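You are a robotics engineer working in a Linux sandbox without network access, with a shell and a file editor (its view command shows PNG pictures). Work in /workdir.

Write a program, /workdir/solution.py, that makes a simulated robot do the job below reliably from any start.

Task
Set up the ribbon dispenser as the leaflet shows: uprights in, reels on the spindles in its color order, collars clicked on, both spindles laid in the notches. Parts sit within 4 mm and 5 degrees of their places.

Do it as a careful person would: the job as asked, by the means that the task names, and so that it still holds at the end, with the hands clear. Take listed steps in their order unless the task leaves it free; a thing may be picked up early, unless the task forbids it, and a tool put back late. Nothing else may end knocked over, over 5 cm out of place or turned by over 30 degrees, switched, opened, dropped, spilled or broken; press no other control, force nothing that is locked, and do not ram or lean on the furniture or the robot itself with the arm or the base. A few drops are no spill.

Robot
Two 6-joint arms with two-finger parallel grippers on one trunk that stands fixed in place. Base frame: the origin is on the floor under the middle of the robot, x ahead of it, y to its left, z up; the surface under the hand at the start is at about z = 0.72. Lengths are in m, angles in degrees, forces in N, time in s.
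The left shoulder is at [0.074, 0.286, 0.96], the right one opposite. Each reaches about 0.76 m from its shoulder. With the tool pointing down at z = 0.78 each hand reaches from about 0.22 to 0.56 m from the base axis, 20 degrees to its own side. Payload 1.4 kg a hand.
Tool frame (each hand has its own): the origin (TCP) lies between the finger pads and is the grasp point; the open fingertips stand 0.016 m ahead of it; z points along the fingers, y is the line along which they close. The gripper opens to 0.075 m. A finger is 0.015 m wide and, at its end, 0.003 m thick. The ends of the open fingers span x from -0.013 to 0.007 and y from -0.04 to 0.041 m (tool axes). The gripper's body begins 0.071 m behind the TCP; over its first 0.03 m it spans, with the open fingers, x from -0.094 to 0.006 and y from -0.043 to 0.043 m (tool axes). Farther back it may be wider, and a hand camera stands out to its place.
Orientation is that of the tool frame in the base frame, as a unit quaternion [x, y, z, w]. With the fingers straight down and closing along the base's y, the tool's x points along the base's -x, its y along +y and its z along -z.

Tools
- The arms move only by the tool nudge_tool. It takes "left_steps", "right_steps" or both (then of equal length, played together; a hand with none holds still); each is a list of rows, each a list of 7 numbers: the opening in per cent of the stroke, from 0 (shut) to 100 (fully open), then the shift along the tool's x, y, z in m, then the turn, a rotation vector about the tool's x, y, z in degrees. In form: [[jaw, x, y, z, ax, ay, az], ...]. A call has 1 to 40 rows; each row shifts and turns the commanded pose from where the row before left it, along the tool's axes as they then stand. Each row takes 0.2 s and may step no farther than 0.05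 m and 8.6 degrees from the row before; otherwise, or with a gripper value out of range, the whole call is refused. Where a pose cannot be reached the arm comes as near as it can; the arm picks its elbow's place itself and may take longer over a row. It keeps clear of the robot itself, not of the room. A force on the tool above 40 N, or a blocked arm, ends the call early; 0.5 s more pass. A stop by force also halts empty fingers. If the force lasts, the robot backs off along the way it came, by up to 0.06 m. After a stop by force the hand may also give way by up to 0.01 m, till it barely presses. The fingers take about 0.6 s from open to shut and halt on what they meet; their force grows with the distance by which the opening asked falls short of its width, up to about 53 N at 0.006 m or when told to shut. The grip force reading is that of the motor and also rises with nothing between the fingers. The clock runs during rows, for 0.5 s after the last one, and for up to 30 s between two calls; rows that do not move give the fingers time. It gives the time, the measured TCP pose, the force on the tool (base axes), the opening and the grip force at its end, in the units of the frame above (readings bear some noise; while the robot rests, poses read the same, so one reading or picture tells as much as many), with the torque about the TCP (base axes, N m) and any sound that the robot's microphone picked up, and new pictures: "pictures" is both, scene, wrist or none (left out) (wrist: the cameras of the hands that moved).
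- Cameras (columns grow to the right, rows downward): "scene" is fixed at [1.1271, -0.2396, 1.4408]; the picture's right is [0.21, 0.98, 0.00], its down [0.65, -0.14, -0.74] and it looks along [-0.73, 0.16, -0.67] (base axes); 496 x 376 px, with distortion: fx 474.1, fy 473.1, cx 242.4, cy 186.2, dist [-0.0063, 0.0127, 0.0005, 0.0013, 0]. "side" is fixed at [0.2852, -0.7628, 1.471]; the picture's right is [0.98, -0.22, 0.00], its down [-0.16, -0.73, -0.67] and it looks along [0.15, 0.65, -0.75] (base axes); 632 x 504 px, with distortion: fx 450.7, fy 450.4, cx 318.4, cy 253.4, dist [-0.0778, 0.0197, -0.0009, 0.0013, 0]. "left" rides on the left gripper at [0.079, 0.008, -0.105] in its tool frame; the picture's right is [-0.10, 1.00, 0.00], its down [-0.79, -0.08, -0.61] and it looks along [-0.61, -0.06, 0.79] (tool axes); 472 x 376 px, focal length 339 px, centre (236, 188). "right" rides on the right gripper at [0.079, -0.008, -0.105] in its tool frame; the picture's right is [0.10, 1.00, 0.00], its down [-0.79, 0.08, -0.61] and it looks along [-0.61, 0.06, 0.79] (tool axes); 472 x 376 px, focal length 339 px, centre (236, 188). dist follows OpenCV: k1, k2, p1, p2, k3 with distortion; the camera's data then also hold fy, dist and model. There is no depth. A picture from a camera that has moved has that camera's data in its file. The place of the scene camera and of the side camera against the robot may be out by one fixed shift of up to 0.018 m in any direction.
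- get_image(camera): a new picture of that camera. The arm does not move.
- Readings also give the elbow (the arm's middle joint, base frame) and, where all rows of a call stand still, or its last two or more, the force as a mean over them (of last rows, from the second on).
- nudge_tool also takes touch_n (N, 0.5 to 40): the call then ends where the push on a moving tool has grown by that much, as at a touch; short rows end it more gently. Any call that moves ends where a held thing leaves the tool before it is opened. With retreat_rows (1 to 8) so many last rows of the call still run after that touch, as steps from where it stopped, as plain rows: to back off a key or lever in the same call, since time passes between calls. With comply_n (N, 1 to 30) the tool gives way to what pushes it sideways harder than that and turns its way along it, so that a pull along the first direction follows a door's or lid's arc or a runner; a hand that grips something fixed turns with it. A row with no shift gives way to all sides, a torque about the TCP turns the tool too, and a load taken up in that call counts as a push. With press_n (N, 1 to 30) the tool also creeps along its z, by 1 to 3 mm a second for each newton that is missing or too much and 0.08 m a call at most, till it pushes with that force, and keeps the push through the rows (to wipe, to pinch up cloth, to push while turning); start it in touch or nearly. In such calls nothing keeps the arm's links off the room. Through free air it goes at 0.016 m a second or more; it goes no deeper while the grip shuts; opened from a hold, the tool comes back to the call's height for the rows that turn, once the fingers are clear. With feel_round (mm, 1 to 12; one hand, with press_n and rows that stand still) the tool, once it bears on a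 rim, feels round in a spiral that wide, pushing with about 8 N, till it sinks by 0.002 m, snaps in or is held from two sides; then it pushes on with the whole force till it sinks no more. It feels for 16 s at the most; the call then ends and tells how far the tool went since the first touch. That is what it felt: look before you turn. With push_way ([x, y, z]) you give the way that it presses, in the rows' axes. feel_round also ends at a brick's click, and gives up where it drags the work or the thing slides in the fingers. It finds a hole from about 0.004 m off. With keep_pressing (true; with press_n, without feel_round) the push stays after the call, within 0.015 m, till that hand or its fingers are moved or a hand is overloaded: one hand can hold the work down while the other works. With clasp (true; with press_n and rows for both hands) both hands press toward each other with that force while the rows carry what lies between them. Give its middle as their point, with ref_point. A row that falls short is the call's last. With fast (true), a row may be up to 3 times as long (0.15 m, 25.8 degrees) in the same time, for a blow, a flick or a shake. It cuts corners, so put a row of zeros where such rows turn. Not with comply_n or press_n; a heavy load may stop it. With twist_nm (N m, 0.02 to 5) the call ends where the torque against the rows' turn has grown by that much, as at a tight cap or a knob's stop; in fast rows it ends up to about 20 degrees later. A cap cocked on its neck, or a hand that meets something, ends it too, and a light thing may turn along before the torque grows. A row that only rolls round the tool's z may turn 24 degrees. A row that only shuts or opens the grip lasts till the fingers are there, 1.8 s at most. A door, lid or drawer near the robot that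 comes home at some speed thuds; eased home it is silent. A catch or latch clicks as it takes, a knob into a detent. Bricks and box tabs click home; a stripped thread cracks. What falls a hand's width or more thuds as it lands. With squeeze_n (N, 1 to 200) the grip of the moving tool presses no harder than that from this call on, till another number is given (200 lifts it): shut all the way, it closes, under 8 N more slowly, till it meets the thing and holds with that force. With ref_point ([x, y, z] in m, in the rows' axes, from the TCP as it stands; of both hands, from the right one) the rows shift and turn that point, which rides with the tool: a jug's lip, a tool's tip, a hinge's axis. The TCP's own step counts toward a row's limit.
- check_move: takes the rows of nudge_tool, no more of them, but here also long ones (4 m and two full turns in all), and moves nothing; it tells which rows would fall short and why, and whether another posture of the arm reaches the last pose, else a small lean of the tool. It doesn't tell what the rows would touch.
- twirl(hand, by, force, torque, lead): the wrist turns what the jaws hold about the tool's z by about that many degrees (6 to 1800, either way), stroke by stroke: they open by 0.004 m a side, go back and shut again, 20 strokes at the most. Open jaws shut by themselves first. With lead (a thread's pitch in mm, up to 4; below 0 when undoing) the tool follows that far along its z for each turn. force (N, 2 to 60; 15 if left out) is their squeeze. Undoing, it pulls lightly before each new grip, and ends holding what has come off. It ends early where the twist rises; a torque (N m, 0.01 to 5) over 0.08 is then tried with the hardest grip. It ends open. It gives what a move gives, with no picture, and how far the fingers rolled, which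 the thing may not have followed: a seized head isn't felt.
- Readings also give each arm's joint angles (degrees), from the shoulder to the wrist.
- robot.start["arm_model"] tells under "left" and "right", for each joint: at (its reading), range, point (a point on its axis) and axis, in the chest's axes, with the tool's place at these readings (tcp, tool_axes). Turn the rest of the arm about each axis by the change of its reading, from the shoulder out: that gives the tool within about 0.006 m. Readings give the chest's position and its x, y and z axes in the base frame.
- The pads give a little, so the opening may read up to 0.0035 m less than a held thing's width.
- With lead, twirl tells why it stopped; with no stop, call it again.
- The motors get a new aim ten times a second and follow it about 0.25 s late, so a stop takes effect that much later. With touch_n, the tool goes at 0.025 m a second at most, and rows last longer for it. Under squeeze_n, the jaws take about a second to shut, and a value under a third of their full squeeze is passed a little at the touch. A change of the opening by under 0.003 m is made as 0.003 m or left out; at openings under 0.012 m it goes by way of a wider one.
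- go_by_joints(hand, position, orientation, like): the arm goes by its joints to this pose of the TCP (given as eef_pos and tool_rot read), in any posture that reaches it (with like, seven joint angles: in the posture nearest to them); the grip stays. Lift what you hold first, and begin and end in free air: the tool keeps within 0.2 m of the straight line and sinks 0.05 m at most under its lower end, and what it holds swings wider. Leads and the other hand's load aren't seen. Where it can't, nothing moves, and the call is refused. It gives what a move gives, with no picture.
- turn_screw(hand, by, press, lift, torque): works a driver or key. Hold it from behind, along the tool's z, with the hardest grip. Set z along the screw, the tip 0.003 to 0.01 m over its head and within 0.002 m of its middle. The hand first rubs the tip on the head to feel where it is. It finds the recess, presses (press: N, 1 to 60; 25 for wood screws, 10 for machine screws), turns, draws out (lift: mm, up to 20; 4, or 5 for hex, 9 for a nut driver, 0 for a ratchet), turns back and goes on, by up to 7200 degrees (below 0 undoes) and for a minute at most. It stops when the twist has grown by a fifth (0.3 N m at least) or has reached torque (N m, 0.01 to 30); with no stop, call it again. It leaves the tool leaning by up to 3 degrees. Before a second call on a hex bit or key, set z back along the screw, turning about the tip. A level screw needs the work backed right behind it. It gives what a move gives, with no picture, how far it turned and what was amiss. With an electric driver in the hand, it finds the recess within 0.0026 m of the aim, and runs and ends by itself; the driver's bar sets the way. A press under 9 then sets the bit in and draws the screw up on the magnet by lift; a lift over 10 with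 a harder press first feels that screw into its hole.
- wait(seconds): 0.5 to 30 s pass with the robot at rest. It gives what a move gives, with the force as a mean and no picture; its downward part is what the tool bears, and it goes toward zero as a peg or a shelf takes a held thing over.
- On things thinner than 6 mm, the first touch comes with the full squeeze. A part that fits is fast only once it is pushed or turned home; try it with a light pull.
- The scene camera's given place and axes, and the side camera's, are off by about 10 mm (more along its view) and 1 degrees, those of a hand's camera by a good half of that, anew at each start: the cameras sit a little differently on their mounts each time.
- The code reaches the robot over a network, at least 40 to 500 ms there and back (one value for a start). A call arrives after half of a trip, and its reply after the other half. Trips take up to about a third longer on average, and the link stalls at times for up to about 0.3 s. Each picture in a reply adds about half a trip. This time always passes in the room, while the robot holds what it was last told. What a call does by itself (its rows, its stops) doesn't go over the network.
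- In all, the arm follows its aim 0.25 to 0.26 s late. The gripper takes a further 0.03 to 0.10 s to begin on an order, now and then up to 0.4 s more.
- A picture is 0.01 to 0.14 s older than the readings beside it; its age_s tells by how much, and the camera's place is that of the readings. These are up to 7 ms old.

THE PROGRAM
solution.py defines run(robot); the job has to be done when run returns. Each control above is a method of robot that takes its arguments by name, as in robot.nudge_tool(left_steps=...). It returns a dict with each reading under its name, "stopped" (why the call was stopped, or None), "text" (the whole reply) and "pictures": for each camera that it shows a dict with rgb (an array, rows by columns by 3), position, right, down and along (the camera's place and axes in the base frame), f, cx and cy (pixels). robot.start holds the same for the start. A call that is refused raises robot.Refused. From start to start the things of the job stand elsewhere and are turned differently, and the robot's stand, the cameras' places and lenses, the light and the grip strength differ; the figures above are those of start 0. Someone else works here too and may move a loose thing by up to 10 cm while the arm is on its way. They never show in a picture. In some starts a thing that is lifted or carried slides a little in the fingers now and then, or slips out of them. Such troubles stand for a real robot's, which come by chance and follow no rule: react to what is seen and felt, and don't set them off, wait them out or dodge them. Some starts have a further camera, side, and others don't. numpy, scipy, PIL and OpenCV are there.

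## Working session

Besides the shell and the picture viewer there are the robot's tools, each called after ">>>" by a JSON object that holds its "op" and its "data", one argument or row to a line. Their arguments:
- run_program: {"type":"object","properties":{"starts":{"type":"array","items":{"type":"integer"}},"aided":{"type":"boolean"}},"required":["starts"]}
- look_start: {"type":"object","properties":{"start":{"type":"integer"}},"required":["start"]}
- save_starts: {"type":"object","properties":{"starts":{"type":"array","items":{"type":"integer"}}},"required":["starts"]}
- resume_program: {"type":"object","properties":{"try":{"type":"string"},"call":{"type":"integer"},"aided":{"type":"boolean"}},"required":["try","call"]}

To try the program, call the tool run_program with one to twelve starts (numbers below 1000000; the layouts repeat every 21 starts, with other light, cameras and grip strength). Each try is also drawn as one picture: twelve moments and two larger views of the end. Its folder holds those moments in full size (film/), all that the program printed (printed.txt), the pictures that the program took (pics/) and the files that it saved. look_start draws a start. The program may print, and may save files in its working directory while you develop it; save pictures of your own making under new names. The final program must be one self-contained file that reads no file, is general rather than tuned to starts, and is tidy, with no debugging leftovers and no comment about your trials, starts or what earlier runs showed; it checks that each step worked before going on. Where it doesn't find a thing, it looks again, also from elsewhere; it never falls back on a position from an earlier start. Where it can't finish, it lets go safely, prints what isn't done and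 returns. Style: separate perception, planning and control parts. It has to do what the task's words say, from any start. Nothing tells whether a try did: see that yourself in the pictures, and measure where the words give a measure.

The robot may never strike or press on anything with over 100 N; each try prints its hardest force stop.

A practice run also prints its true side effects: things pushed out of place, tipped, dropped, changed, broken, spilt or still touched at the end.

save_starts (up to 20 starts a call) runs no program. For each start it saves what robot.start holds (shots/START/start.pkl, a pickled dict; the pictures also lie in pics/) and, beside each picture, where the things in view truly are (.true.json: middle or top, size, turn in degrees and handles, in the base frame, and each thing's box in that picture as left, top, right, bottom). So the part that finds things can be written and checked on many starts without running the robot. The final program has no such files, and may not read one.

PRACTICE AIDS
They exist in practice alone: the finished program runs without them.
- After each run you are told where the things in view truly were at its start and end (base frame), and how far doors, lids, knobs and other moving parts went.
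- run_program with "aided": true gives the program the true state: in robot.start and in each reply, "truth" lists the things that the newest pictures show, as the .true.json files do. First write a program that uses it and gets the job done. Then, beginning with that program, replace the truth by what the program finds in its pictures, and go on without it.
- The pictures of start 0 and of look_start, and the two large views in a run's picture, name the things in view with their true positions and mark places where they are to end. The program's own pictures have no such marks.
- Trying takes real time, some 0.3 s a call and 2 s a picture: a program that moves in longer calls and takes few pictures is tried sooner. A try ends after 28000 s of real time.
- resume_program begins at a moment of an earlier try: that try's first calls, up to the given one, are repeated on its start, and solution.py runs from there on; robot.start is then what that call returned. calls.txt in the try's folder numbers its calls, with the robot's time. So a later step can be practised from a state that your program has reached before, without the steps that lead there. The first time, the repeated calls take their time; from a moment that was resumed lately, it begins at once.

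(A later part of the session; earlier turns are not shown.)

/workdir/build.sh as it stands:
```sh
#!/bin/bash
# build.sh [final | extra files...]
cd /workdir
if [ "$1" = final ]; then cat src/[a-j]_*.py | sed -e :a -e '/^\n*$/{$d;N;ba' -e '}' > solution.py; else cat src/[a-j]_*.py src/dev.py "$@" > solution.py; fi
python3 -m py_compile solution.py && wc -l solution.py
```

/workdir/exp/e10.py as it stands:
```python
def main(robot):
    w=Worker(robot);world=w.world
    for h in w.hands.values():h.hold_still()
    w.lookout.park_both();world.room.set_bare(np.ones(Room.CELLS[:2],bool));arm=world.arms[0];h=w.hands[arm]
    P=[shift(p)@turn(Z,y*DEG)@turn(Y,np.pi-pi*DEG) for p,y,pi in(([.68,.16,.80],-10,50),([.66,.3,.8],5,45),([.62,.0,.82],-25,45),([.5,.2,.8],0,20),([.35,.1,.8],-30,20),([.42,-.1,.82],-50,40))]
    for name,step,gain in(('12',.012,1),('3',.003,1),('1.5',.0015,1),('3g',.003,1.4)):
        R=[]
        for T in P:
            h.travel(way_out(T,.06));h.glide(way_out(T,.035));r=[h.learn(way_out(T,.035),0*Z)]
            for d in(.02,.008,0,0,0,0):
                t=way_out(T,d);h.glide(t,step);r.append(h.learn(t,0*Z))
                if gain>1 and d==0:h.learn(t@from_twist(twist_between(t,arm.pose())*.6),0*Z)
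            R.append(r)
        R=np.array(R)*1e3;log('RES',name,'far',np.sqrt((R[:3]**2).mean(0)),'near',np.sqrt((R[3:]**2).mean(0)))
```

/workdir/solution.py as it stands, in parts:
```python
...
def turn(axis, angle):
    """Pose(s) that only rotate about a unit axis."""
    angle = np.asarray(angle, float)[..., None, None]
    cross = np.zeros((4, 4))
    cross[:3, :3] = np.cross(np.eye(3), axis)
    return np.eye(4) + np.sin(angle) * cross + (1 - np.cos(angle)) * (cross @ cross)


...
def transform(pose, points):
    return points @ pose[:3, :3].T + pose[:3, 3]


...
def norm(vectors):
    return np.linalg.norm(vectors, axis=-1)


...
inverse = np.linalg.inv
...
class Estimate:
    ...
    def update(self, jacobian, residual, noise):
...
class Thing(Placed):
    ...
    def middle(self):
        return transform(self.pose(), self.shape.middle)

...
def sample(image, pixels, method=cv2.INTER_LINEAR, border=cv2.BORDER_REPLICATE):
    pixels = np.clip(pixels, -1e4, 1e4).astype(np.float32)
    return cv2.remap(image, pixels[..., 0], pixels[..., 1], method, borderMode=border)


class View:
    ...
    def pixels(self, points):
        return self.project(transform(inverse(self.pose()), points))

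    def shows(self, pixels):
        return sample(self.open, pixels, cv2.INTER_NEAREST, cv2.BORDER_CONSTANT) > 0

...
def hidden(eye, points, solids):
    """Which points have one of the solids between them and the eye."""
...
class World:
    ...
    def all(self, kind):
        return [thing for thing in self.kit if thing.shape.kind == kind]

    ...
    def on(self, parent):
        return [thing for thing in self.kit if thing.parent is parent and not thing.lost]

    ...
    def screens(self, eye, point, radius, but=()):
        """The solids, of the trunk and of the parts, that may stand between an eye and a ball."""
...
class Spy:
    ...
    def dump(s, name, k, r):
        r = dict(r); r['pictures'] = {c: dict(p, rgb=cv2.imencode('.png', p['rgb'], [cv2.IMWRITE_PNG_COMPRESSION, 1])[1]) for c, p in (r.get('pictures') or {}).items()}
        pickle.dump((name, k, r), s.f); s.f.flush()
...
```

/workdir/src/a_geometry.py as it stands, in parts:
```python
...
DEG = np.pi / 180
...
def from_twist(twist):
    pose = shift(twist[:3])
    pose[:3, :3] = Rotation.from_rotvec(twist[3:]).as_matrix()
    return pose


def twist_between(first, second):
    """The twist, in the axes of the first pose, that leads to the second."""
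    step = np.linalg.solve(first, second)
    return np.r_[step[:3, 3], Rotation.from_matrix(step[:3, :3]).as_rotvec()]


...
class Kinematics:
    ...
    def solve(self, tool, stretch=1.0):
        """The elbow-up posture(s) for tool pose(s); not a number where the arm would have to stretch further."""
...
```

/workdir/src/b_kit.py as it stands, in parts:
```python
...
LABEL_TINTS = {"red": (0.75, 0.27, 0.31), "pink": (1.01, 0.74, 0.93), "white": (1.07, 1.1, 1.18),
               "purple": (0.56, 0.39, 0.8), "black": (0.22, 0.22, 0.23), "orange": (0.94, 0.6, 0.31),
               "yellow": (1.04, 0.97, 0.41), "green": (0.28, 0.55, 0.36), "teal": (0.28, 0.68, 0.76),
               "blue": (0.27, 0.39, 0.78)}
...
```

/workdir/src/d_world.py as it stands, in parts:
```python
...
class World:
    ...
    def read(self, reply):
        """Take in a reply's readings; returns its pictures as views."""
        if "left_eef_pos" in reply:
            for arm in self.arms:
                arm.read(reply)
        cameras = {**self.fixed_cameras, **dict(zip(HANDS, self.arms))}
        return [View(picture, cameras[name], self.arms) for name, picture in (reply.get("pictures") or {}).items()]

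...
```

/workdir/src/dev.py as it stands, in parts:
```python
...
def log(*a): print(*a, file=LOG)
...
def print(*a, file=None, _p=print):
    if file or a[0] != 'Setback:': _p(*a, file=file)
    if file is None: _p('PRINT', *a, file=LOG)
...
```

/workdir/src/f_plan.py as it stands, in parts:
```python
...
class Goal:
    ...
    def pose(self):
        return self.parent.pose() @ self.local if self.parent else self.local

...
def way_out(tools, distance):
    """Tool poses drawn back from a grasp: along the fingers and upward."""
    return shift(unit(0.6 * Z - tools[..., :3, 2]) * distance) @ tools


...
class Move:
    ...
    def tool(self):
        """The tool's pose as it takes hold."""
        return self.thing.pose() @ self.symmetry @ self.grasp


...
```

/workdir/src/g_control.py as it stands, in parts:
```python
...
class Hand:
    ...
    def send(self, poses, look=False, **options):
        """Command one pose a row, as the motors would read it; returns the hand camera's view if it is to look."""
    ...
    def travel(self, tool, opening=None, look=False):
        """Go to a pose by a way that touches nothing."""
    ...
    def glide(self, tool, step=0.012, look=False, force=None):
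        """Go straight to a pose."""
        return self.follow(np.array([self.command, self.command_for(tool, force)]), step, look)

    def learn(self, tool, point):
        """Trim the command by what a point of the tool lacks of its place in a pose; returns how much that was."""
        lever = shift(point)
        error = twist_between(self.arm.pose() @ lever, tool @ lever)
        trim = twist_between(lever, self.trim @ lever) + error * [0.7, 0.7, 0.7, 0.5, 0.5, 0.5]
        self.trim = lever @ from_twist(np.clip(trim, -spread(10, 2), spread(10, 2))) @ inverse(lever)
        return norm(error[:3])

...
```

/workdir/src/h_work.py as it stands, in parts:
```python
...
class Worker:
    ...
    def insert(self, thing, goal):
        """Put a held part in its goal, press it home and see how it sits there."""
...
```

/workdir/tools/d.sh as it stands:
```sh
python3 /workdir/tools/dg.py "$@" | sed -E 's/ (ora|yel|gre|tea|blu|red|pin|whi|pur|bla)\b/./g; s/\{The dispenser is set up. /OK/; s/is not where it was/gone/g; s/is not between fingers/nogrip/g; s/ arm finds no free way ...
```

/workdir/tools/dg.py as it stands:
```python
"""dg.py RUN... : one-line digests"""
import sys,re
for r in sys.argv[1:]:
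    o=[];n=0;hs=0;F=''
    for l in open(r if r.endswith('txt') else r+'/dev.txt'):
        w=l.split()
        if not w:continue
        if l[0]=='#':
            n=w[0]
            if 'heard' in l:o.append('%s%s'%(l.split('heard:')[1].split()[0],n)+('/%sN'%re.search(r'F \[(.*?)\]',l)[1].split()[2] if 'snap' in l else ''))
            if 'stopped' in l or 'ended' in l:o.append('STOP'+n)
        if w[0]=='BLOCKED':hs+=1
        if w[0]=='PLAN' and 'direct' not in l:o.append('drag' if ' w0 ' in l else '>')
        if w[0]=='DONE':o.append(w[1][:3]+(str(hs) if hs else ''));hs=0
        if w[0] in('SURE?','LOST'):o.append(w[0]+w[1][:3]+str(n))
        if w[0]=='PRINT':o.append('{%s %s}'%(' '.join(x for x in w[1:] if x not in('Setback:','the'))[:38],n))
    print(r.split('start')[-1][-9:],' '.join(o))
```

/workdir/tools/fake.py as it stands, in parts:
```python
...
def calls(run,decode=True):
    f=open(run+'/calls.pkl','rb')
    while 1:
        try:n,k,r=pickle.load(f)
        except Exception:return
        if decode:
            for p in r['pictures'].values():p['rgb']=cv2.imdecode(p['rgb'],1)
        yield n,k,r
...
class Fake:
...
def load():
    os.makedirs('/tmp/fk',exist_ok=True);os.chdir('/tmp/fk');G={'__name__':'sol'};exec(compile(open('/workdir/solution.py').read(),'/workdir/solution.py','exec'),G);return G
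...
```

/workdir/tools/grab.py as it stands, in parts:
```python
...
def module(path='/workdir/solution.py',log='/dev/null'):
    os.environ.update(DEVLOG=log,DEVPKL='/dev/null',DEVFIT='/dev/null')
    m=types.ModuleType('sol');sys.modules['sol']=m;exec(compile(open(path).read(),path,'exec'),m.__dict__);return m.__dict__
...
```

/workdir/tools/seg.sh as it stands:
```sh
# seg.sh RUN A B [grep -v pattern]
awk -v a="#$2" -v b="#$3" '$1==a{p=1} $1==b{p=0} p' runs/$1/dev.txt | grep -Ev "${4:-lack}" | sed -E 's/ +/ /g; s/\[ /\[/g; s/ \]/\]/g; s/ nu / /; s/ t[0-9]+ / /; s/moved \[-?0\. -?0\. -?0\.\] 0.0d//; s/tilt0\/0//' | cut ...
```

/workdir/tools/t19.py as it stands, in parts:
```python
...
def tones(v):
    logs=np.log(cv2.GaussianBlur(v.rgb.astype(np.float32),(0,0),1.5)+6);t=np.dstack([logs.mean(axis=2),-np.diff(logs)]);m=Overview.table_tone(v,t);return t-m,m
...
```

>>> {"op": "run_program", "data": {
  "starts": [69],
  "aided": true
}}

```text
start 69: the program ran to its end; ended at 330 s after 196 calls; force stops 0; side effects: none; picture: runs/017_start69/film.png
truly, at the start (base frame, m): ribbon dispenser base middle [0.552, 0.09, 0.731], turned -85.0 degrees; notched upright middle [0.347, 0.33, 0.765], turned -73.0 degrees; notched upright middle [0.389, 0.343, 0.765], turned -73.0 degrees; ribbon spindle middle [0.677, 0.164, 0.731], turned -136.0 degrees; satin reel middle [0.285, 0.108, 0.733], turned -77.0 degrees; satin reel middle [0.429, -0.094, 0.733], turned -103.0 degrees; satin reel middle [0.617, -0.19, 0.733], turned 128.0 degrees; satin reel middle [0.331, -0.074, 0.733], turned -100.0 degrees; satin reel middle [0.56, -0.09, 0.733], turned -83.0 degrees; ribbon spindle middle [0.581, 0.383, 0.731], turned 102.0 degrees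; satin reel middle [0.512, -0.19, 0.733], turned -95.0 degrees; satin reel middle [0.338, 0.027, 0.733], turned -91.0 degrees; satin reel middle [0.401, -0.194, 0.733], turned -86.0 degrees; satin reel middle [0.321, 0.205, 0.733], turned -93.0 degrees; satin reel middle [0.312, -0.171, 0.733], turned -23.0 degrees; spindle collar middle [0.713, 0.009, 0.726], turned -167.0 degrees
truly, at the end (base frame, m): ribbon dispenser base middle [0.552, 0.09, 0.731], turned -85.0 degrees; notched upright middle [0.347, 0.33, 0.765], turned -73.0 degrees; notched upright middle [0.389, 0.343, 0.765], turned -73.0 degrees; ribbon spindle middle [0.677, 0.164, 0.731], turned -136.0 degrees; satin reel middle [0.285, 0.108, 0.733], turned -77.0 degrees; satin reel middle [0.429, -0.094, 0.733], turned -103.0 degrees; satin reel middle [0.617, -0.19, 0.733], turned 128.0 degrees; satin reel middle [0.331, -0.074, 0.733], turned -100.0 degrees; satin reel middle [0.56, -0.09, 0.733], turned -83.0 degrees; ribbon spindle middle [0.581, 0.383, 0.731], turned 102.0 degrees; satin reel middle [0.512, -0.19, 0.733], turned -95.0 degrees; satin reel middle [0.338, 0.027, 0.733], turned -91.0 degrees; satin reel middle [0.401, -0.194, 0.733], turned -86.0 degrees; satin reel middle [0.321, 0.205, 0.733], turned -93.0 degrees; satin reel middle [0.312, -0.171, 0.733], turned -23.0 degrees; spindle collar middle [0.713, 0.009, 0.726], turned -167.0 degrees
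```

```bash
cd /workdir; grep RES runs/017_start69/dev.txt; ./build.sh
```

```text
RES 12 far [2.3 1.8 1.8 2.4 2.1 2.4 2.3] near [3.4 1.3 1.2 1.3 1.5 1.  0.9]
RES 3 far [2.7 2.1 1.3 1.6 1.8 1.2 2.5] near [3.7 2.  1.5 0.9 1.1 0.8 0.8]
RES 1.5 far [3.9 2.2 1.3 2.2 1.6 1.3 1.1] near [4.  1.8 1.1 1.7 1.4 1.5 1.2]
RES 3g far [3.1 2.1 1.3 1.2 1.6 2.1 2.3] near [3.8 1.6 1.3 1.7 1.3 1.  1.6]
2293 solution.py
```

```bash
cd /workdir; python3 - <<'E'
import sys;sys.path.insert(0,'tools')
from grab import *
G=module();C=list(calls('runs/017_start69',False));st=C[0][2];K=G['Kinematics']('left',st);cmd=G['Stance']('left',st,0).tool
np.set_printoptions(precision=2,suppress=True,linewidth=200)
for i,(n,k,r) in enumerate(C):
    for row in k.get('left_steps',[]):cmd=cmd@G['from_twist'](np.r_[row[1:4],np.radians(row[4:])])
    if 55<=i<=68:
        s=G['Stance']('left',r,0);print(i,len(k['left_steps']),(cmd[:3,3]*1e3).round(1),((s.tool-cmd)[:3,3]*1e3).round(1),np.degrees(s.posture-K.solve(cmd)),np.degrees(s.posture))
E
```

```text
55 8 [674.8 163.1 827.2] [-1.7 -1.5  2.5] [ 0.09 -0.39 -0.17  0.93 -0.12  0.13] [13.2 54.9 71.5  2.4 92.5  2.2]
56 7 [682.6 162.2 816.9] [-0.5 -1.4  3.8] [ 0.08 -0.19 -0.62  1.13 -0.17  0.22] [13.1 57.9 68.3  2.3 92.4  2.2]
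57 5 [686.4 161.5 809.2] [ 0.5 -1.4  5.7] [ 0.09 -0.53  0.    0.18 -0.09  0.1 ] [13.1 59.3 67.4  1.1 92.5  2. ]
58 1 [685.6 161.5 807.6] [ 0.8 -0.5  2.5] [-0.04  0.03 -0.57  0.65 -0.13 -0.12] [13.  60.  66.7  1.9 92.5  1.8]
59 1 [685.1 160.9 809.4] [1.8 0.1 2.2] [-0.1   0.12 -0.85  0.58 -0.25 -0.13] [13.  59.8 66.6  1.9 92.4  1.9]
60 1 [684.3 160.2 810.1] [ 0.5 -1.1 -1.2] [ 0.11  0.45 -0.82  0.6   0.06 -0.03] [13.3 59.9 66.9  1.9 92.8  2.1]
61 8 [636.3 297.5 863.4] [ 0.9 -1.8 -2.8] [ 0.12  0.56 -0.52  0.11 -0.11 -0.18] [ 1.3 43.1 82.5  8.2 94.3  4.2]
62 5 [648.5 299.8 841.7] [-0.7 -2.  -0. ] [ 0.18 -0.02 -0.22  0.52 -0.11 -0.08] [ 1.1 47.1 79.9  6.9 94.2  4.2]
63 8 [656.4 301.9 828.8] [ 0.4 -1.   2.6] [ 0.09  0.01 -0.71  0.97 -0.09  0.02] [ 0.8 50.  77.4  6.3 94.2  4.2]
64 7 [661.6 302.1 816.5] [-0.2 -0.7  2.8] [ 0.02 -0.15 -0.53  0.91 -0.05  0.06] [ 0.7 52.2 76.2  5.2 94.2  4.2]
65 5 [665.7 302.1 808.9] [ 0.1 -0.5  1.7] [ 0.04  0.03 -0.65  0.94  0.01  0.13] [ 0.7 54.1 74.7  4.9 94.2  4.2]
66 1 [665.6 301.9 809.5] [ 0.3 -0.3  1.2] [ 0.03  0.02 -0.68  0.89  0.04  0.18] [ 0.7 54.  74.7  4.9 94.2  4.2]
67 1 [665.4 301.7 810. ] [0.4 0.  0.8] [ 0.02  0.12 -0.64  0.86  0.08  0.23] [ 0.7 54.  74.8  4.9 94.2  4.2]
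68 1 [665.3 301.4 810.4] [0.6 0.1 0.2] [-0.01  0.29 -0.77  0.82  0.1   0.28] [ 0.7 54.1 74.7  4.9 94.2  4.2]
```

```bash
cd /workdir; python3 - <<'E'
s=open('exp/e10.py').read();i=s.index("    for name,step")
open('exp/e10.py','w').write(s[:i]+'''    for amp,n,hold in((1,8,1),(1.6,10,1),(1,6,2),(.7,6,1),(1.3,6,1)):
        R=[]
        def go(t):
            h.glide(t);c=h.command;q=arm.model.solve(c);a=amp*np.array([.25,.7,.7,.7,.3,.3])*DEG*[1,1,-1,1,1,1]
            h.send([arm.model.tool(q+a*(-1)**i*(1-i/(n+2))) for i in range(n) for _ in range(hold)]+[c])
            e=h.learn(t,0*Z);h.learn(t@from_twist(twist_between(t,arm.pose())*.6),0*Z);return e
        for T in P:
            h.travel(way_out(T,.06));R.append([go(way_out(T,d)) for d in(.035,.02,.008,0,0,0,0)])
        R=np.array(R)*1e3;log('RES',amp,n,hold,'far',np.sqrt((R[:3]**2).mean(0)),'near',np.sqrt((R[3:]**2).mean(0)))
''')
E
./build.sh exp/e10.py
```

```text
2307 solution.py
```

>>> {"op": "run_program", "data": {
  "starts": [69],
  "aided": true
}}

```text
start 69: the program ran to its end; ended at 864 s after 454 calls; force stops 0; side effects: none; picture: runs/018_start69/film.png
truly, at the start (base frame, m): ribbon dispenser base middle [0.552, 0.09, 0.731], turned -85.0 degrees; notched upright middle [0.347, 0.33, 0.765], turned -73.0 degrees; notched upright middle [0.389, 0.343, 0.765], turned -73.0 degrees; ribbon spindle middle [0.677, 0.164, 0.731], turned -136.0 degrees; satin reel middle [0.285, 0.108, 0.733], turned -77.0 degrees; satin reel middle [0.429, -0.094, 0.733], turned -103.0 degrees; satin reel middle [0.617, -0.19, 0.733], turned 128.0 degrees; satin reel middle [0.331, -0.074, 0.733], turned -100.0 degrees; satin reel middle [0.56, -0.09, 0.733], turned -83.0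 degrees; ribbon spindle middle [0.581, 0.383, 0.731], turned 102.0 degrees; satin reel middle [0.512, -0.19, 0.733], turned -95.0 degrees; satin reel middle [0.338, 0.027, 0.733], turned -91.0 degrees; satin reel middle [0.401, -0.194, 0.733], turned -86.0 degrees; satin reel middle [0.321, 0.205, 0.733], turned -93.0 degrees; satin reel middle [0.312, -0.171, 0.733], turned -23.0 degrees; spindle collar middle [0.713, 0.009, 0.726], turned -167.0 degrees
truly, at the end (base frame, m): ribbon dispenser base middle [0.552, 0.09, 0.731], turned -85.0 degrees; notched upright middle [0.347, 0.33, 0.765], turned -73.0 degrees; notched upright middle [0.389, 0.343, 0.765], turned -73.0 degrees; ribbon spindle middle [0.677, 0.164, 0.731], turned -136.0 degrees; satin reel middle [0.285, 0.108, 0.733], turned -77.0 degrees; satin reel middle [0.429, -0.094, 0.733], turned -103.0 degrees; satin reel middle [0.617, -0.19, 0.733], turned 128.0 degrees; satin reel middle [0.331, -0.074, 0.733], turned -100.0 degrees; satin reel middle [0.56, -0.09, 0.733], turned -83.0 degrees; ribbon spindle middle [0.581, 0.383, 0.731], turned 102.0 degrees; satin reel middle [0.512, -0.19, 0.733], turned -95.0 degrees; satin reel middle [0.338, 0.027, 0.733], turned -91.0 degrees; satin reel middle [0.401, -0.194, 0.733], turned -86.0 degrees; satin reel middle [0.321, 0.205, 0.733], turned -93.0 degrees; satin reel middle [0.312, -0.171, 0.733], turned -23.0 degrees; spindle collar middle [0.713, 0.009, 0.726], turned -167.0 degrees
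```

```bash
cd /workdir; grep RES runs/018_start69/dev.txt; ./build.sh
```

```text
RES 1 8 1 far [3.  3.1 1.1 2.4 2.  1.6 1.7] near [1.3 1.4 1.2 1.  1.2 1.  1.3]
RES 1.6 10 1 far [2.  2.2 2.2 1.8 3.1 2.4 2.8] near [2.  1.2 1.9 1.4 1.5 1.4 1.4]
RES 1 6 2 far [1.8 2.1 2.2 2.2 3.7 2.9 1.8] near [1.1 1.2 1.8 1.8 2.  1.6 1.3]
RES 0.7 6 1 far [2.4 1.4 2.4 3.2 3.4 1.3 1.1] near [3.8 1.3 1.9 1.7 2.  1.5 1.2]
RES 1.3 6 1 far [2.4 2.8 2.4 2.6 2.2 2.9 2.3] near [3.2 1.7 1.9 1.1 1.6 2.  1.9]
2293 solution.py
```

```bash
cd /workdir; cat > /tmp/q.py <<'E'
import sys;sys.path.insert(0,'tools')
from grab import *
G=module();C=list(calls('runs/018_start69',False));st=C[0][2];K=G['Kinematics']('left',st);cmd=G['Stance']('left',st,0).tool
np.set_printoptions(precision=2,suppress=True,linewidth=200)
for i,(n,k,r) in enumerate(C):
    for row in k.get('left_steps',[]):cmd=cmd@G['from_twist'](np.r_[row[1:4],np.radians(row[4:])])
    if 102<=i<=109 or 192<=i<=199:
        s=G['Stance']('left',r,0);print(i,len(k['left_steps']),(cmd[:3,3]*1e3).round(1),((s.tool-cmd)[:3,3]*1e3).round(1),np.degrees(s.posture-K.solve(cmd)))
E
python3 /tmp/q.py
```

```text
102 1 [685.3 161.  811.8] [-1.   0.5  2.4] [-0.05 -0.33 -0.23  0.98 -0.07 -0.31]
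103 11 [685.3 161.  811.8] [-0.1 -1.5  0.2] [ 0.15  0.17 -0.63  0.68  0.03 -0.11]
104 1 [685.  158.1 812.4] [0.5 0.  0.2] [ 0.02  0.24 -0.61  0.69  0.05 -0.11]
105 11 [685.  158.1 812.4] [-0.5 -1.9 -1.8] [ 0.12  0.34 -0.41  0.29  0.05 -0.01]
106 1 [685.4 158.5 814.4] [-1.  -1.8 -4.3] [ 0.16  0.49 -0.16  0.03 -0.04  0.1 ]
107 11 [685.4 158.5 814.4] [-0.2 -1.1 -0.2] [ 0.06  0.29 -0.76  0.93 -0.04 -0.  ]
108 1 [685.8 160.3 812.8] [-0.6 -1.8  0.7] [ 0.13  0.17 -0.85  1.09 -0.03 -0.07]
109 11 [685.8 160.3 812.8] [-1.5 -0.3 -3.7] [ 0.03  0.47 -0.55  0.79 -0.13 -0.17]
192 1 [685.3 159.6 814.1] [-1.1  0.3  1.9] [-0.08 -0.22 -0.37  0.98 -0.18  0.17]
193 13 [685.3 159.6 814.1] [ 0.1 -0.3 -1.5] [ 0.02  0.38 -0.47  0.28 -0.08 -0.23]
194 1 [685.2 158.7 814.1] [-0.7 -0.9 -2.2] [ 0.04  0.36 -0.39  0.44 -0.14 -0.34]
195 13 [685.2 158.7 814.1] [ 0.4 -0.7 -2.2] [ 0.04  0.66 -0.99  0.84 -0.04 -0.34]
196 1 [684.5 157.3 814.8] [ 0.9 -0.7 -2.4] [ 0.12  0.75 -1.23  0.95  0.13 -0.22]
197 13 [684.5 157.3 814.8] [-0.9 -1.3 -3.2] [ 0.12  0.55 -0.63  0.65  0.03 -0.22]
198 1 [686.  158.8 815.8] [-1.6 -1.5 -3.9] [ 0.19  0.45 -0.41  0.7   0.01 -0.16]
199 13 [686.  158.8 815.8] [-0.6 -0.7 -1.7] [ 0.09  0.35 -0.41  0.6   0.01 -0.06]
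```

```bash
cd /workdir
cat > tools/ds2.py <<'E'
from grab import *
for run in sys.argv[1:]:
    G=module(run+'/solution.py');f=Fake(run,G,1e9,True);old=G['World'].track;tones=[];out=[];globals().update({k:G[k] for k in 'norm transform inverse turn Z hidden sample'.split()})
    def g(w,view,s,slacks=()):
        was=s.pose();r=old(w,view,s,slacks);p=view.pose()
        if r and view.stance and s.shape.kind=='reel' and view.camera in w.table_tones:
            e=transform(inverse(s.pose()),p[:3,3]);a=np.arctan2(e[1],e[0])+np.linspace(-1,1,7)
            pts=transform(s.pose(),np.concatenate([turn(Z,a)[:,:3,0]*.0275+z*Z for z in(.005,.013,.021)]));px=view.pixels(pts[None])
            ok=view.shows(px)[0]&~hidden(p[:3,3],pts,w.screens(p[:3,3],s.middle(),.03))
            if abs(e[2])<.8*norm(e):tones.append((s.name,abs(s.pose()[2,2])>.7,sample(view.tones,px)[0][ok]-w.table_tones[view.camera]))
        if view.stance and G['FULL_SPINDLE_GRIP'] in s.grips:
            v=G['copy'].copy(view);v.camera=None;v.channels=v.warmth=None
            T=G['SPY'].truth;b=w.all('base')[0];e=b.middle()-min((t['centre'] for t in T),key=lambda c:norm(c-b.middle()))
            out.append((run[-2:],G['SPY'].n,v,p,was,T,e,w.screens(p[:3,3],s.middle(),s.shape.radius,[s]+w.on(s)),[x.name.split()[0] for x in sorted(w.on(s),key=lambda x:x.local[2,3])][:5],w.table_tones[view.camera],getattr(s.parent,'name','hand' if s.parent else 'table'),slacks))
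        return r
    G['World'].track=g
    try:G['run'](f)
    except End:pass
    pickle.dump((tones,out),open('/tmp/g/fs%s.pkl'%run[-2:],'wb'));print(run,len(out))
E
python3 tools/ds2.py runs/016_start{67,69} 2>&1 | tail -3 & python3 tools/ds2.py runs/016_start{65,82} 2>&1 | tail -3; wait
```

```text
runs/016_start67 23
The dispenser is set up.
runs/016_start69 21
runs/016_start65 111
The dispenser is set up.
runs/016_start82 25
```

```bash
cd /workdir; cat > tools/t33.py <<'E'
from grab import *
import glob
G=module();globals().update({k:v for k,v in G.items() if k not in('print','__name__')});np.set_printoptions(precision=2)
A=[pickle.load(open(p,'rb'))[0] for p in sorted(glob.glob('/tmp/g/fs*.pkl'))]
for c in LABEL_TINTS:
    per=[np.concatenate([t for n,u,t in a if n==c+' reel']) for a in A];x=np.concatenate(per)
    print(c,np.median(x,0),np.diff(np.percentile(x,[7,93],axis=0),axis=0)[0]/3,np.std([np.median(p,0) for p in per],0))
E
python3 tools/t33.py
```

```text
red [-0.61  1.08 -0.16] [0.35 0.38 0.1 ] [0.2  0.06 0.03]
pink [ 0.1   0.34 -0.28] [0.31 0.09 0.07] [0.14 0.01 0.01]
white [ 0.21 -0.08 -0.1 ] [0.33 0.02 0.04] [0.1  0.01 0.02]
purple [-0.49  0.34 -0.79] [0.4  0.13 0.25] [0.21 0.02 0.04]
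black [-1.14 -0.01 -0.05] [0.52 0.05 0.08] [0.21 0.02 0.03]
orange [-0.34  0.45  0.64] [0.35 0.14 0.29] [0.15 0.   0.03]
yellow [-0.05  0.05  0.95] [0.35 0.04 0.34] [0.18 0.01 0.05]
green [-0.65 -0.68  0.42] [0.46 0.27 0.17] [0.2  0.03 0.03]
teal [-0.45 -0.77 -0.15] [0.42 0.38 0.06] [0.12 0.09 0.01]
blue [-0.57 -0.38 -0.74] [0.44 0.18 0.22] [0.15 0.04 0.04]
```

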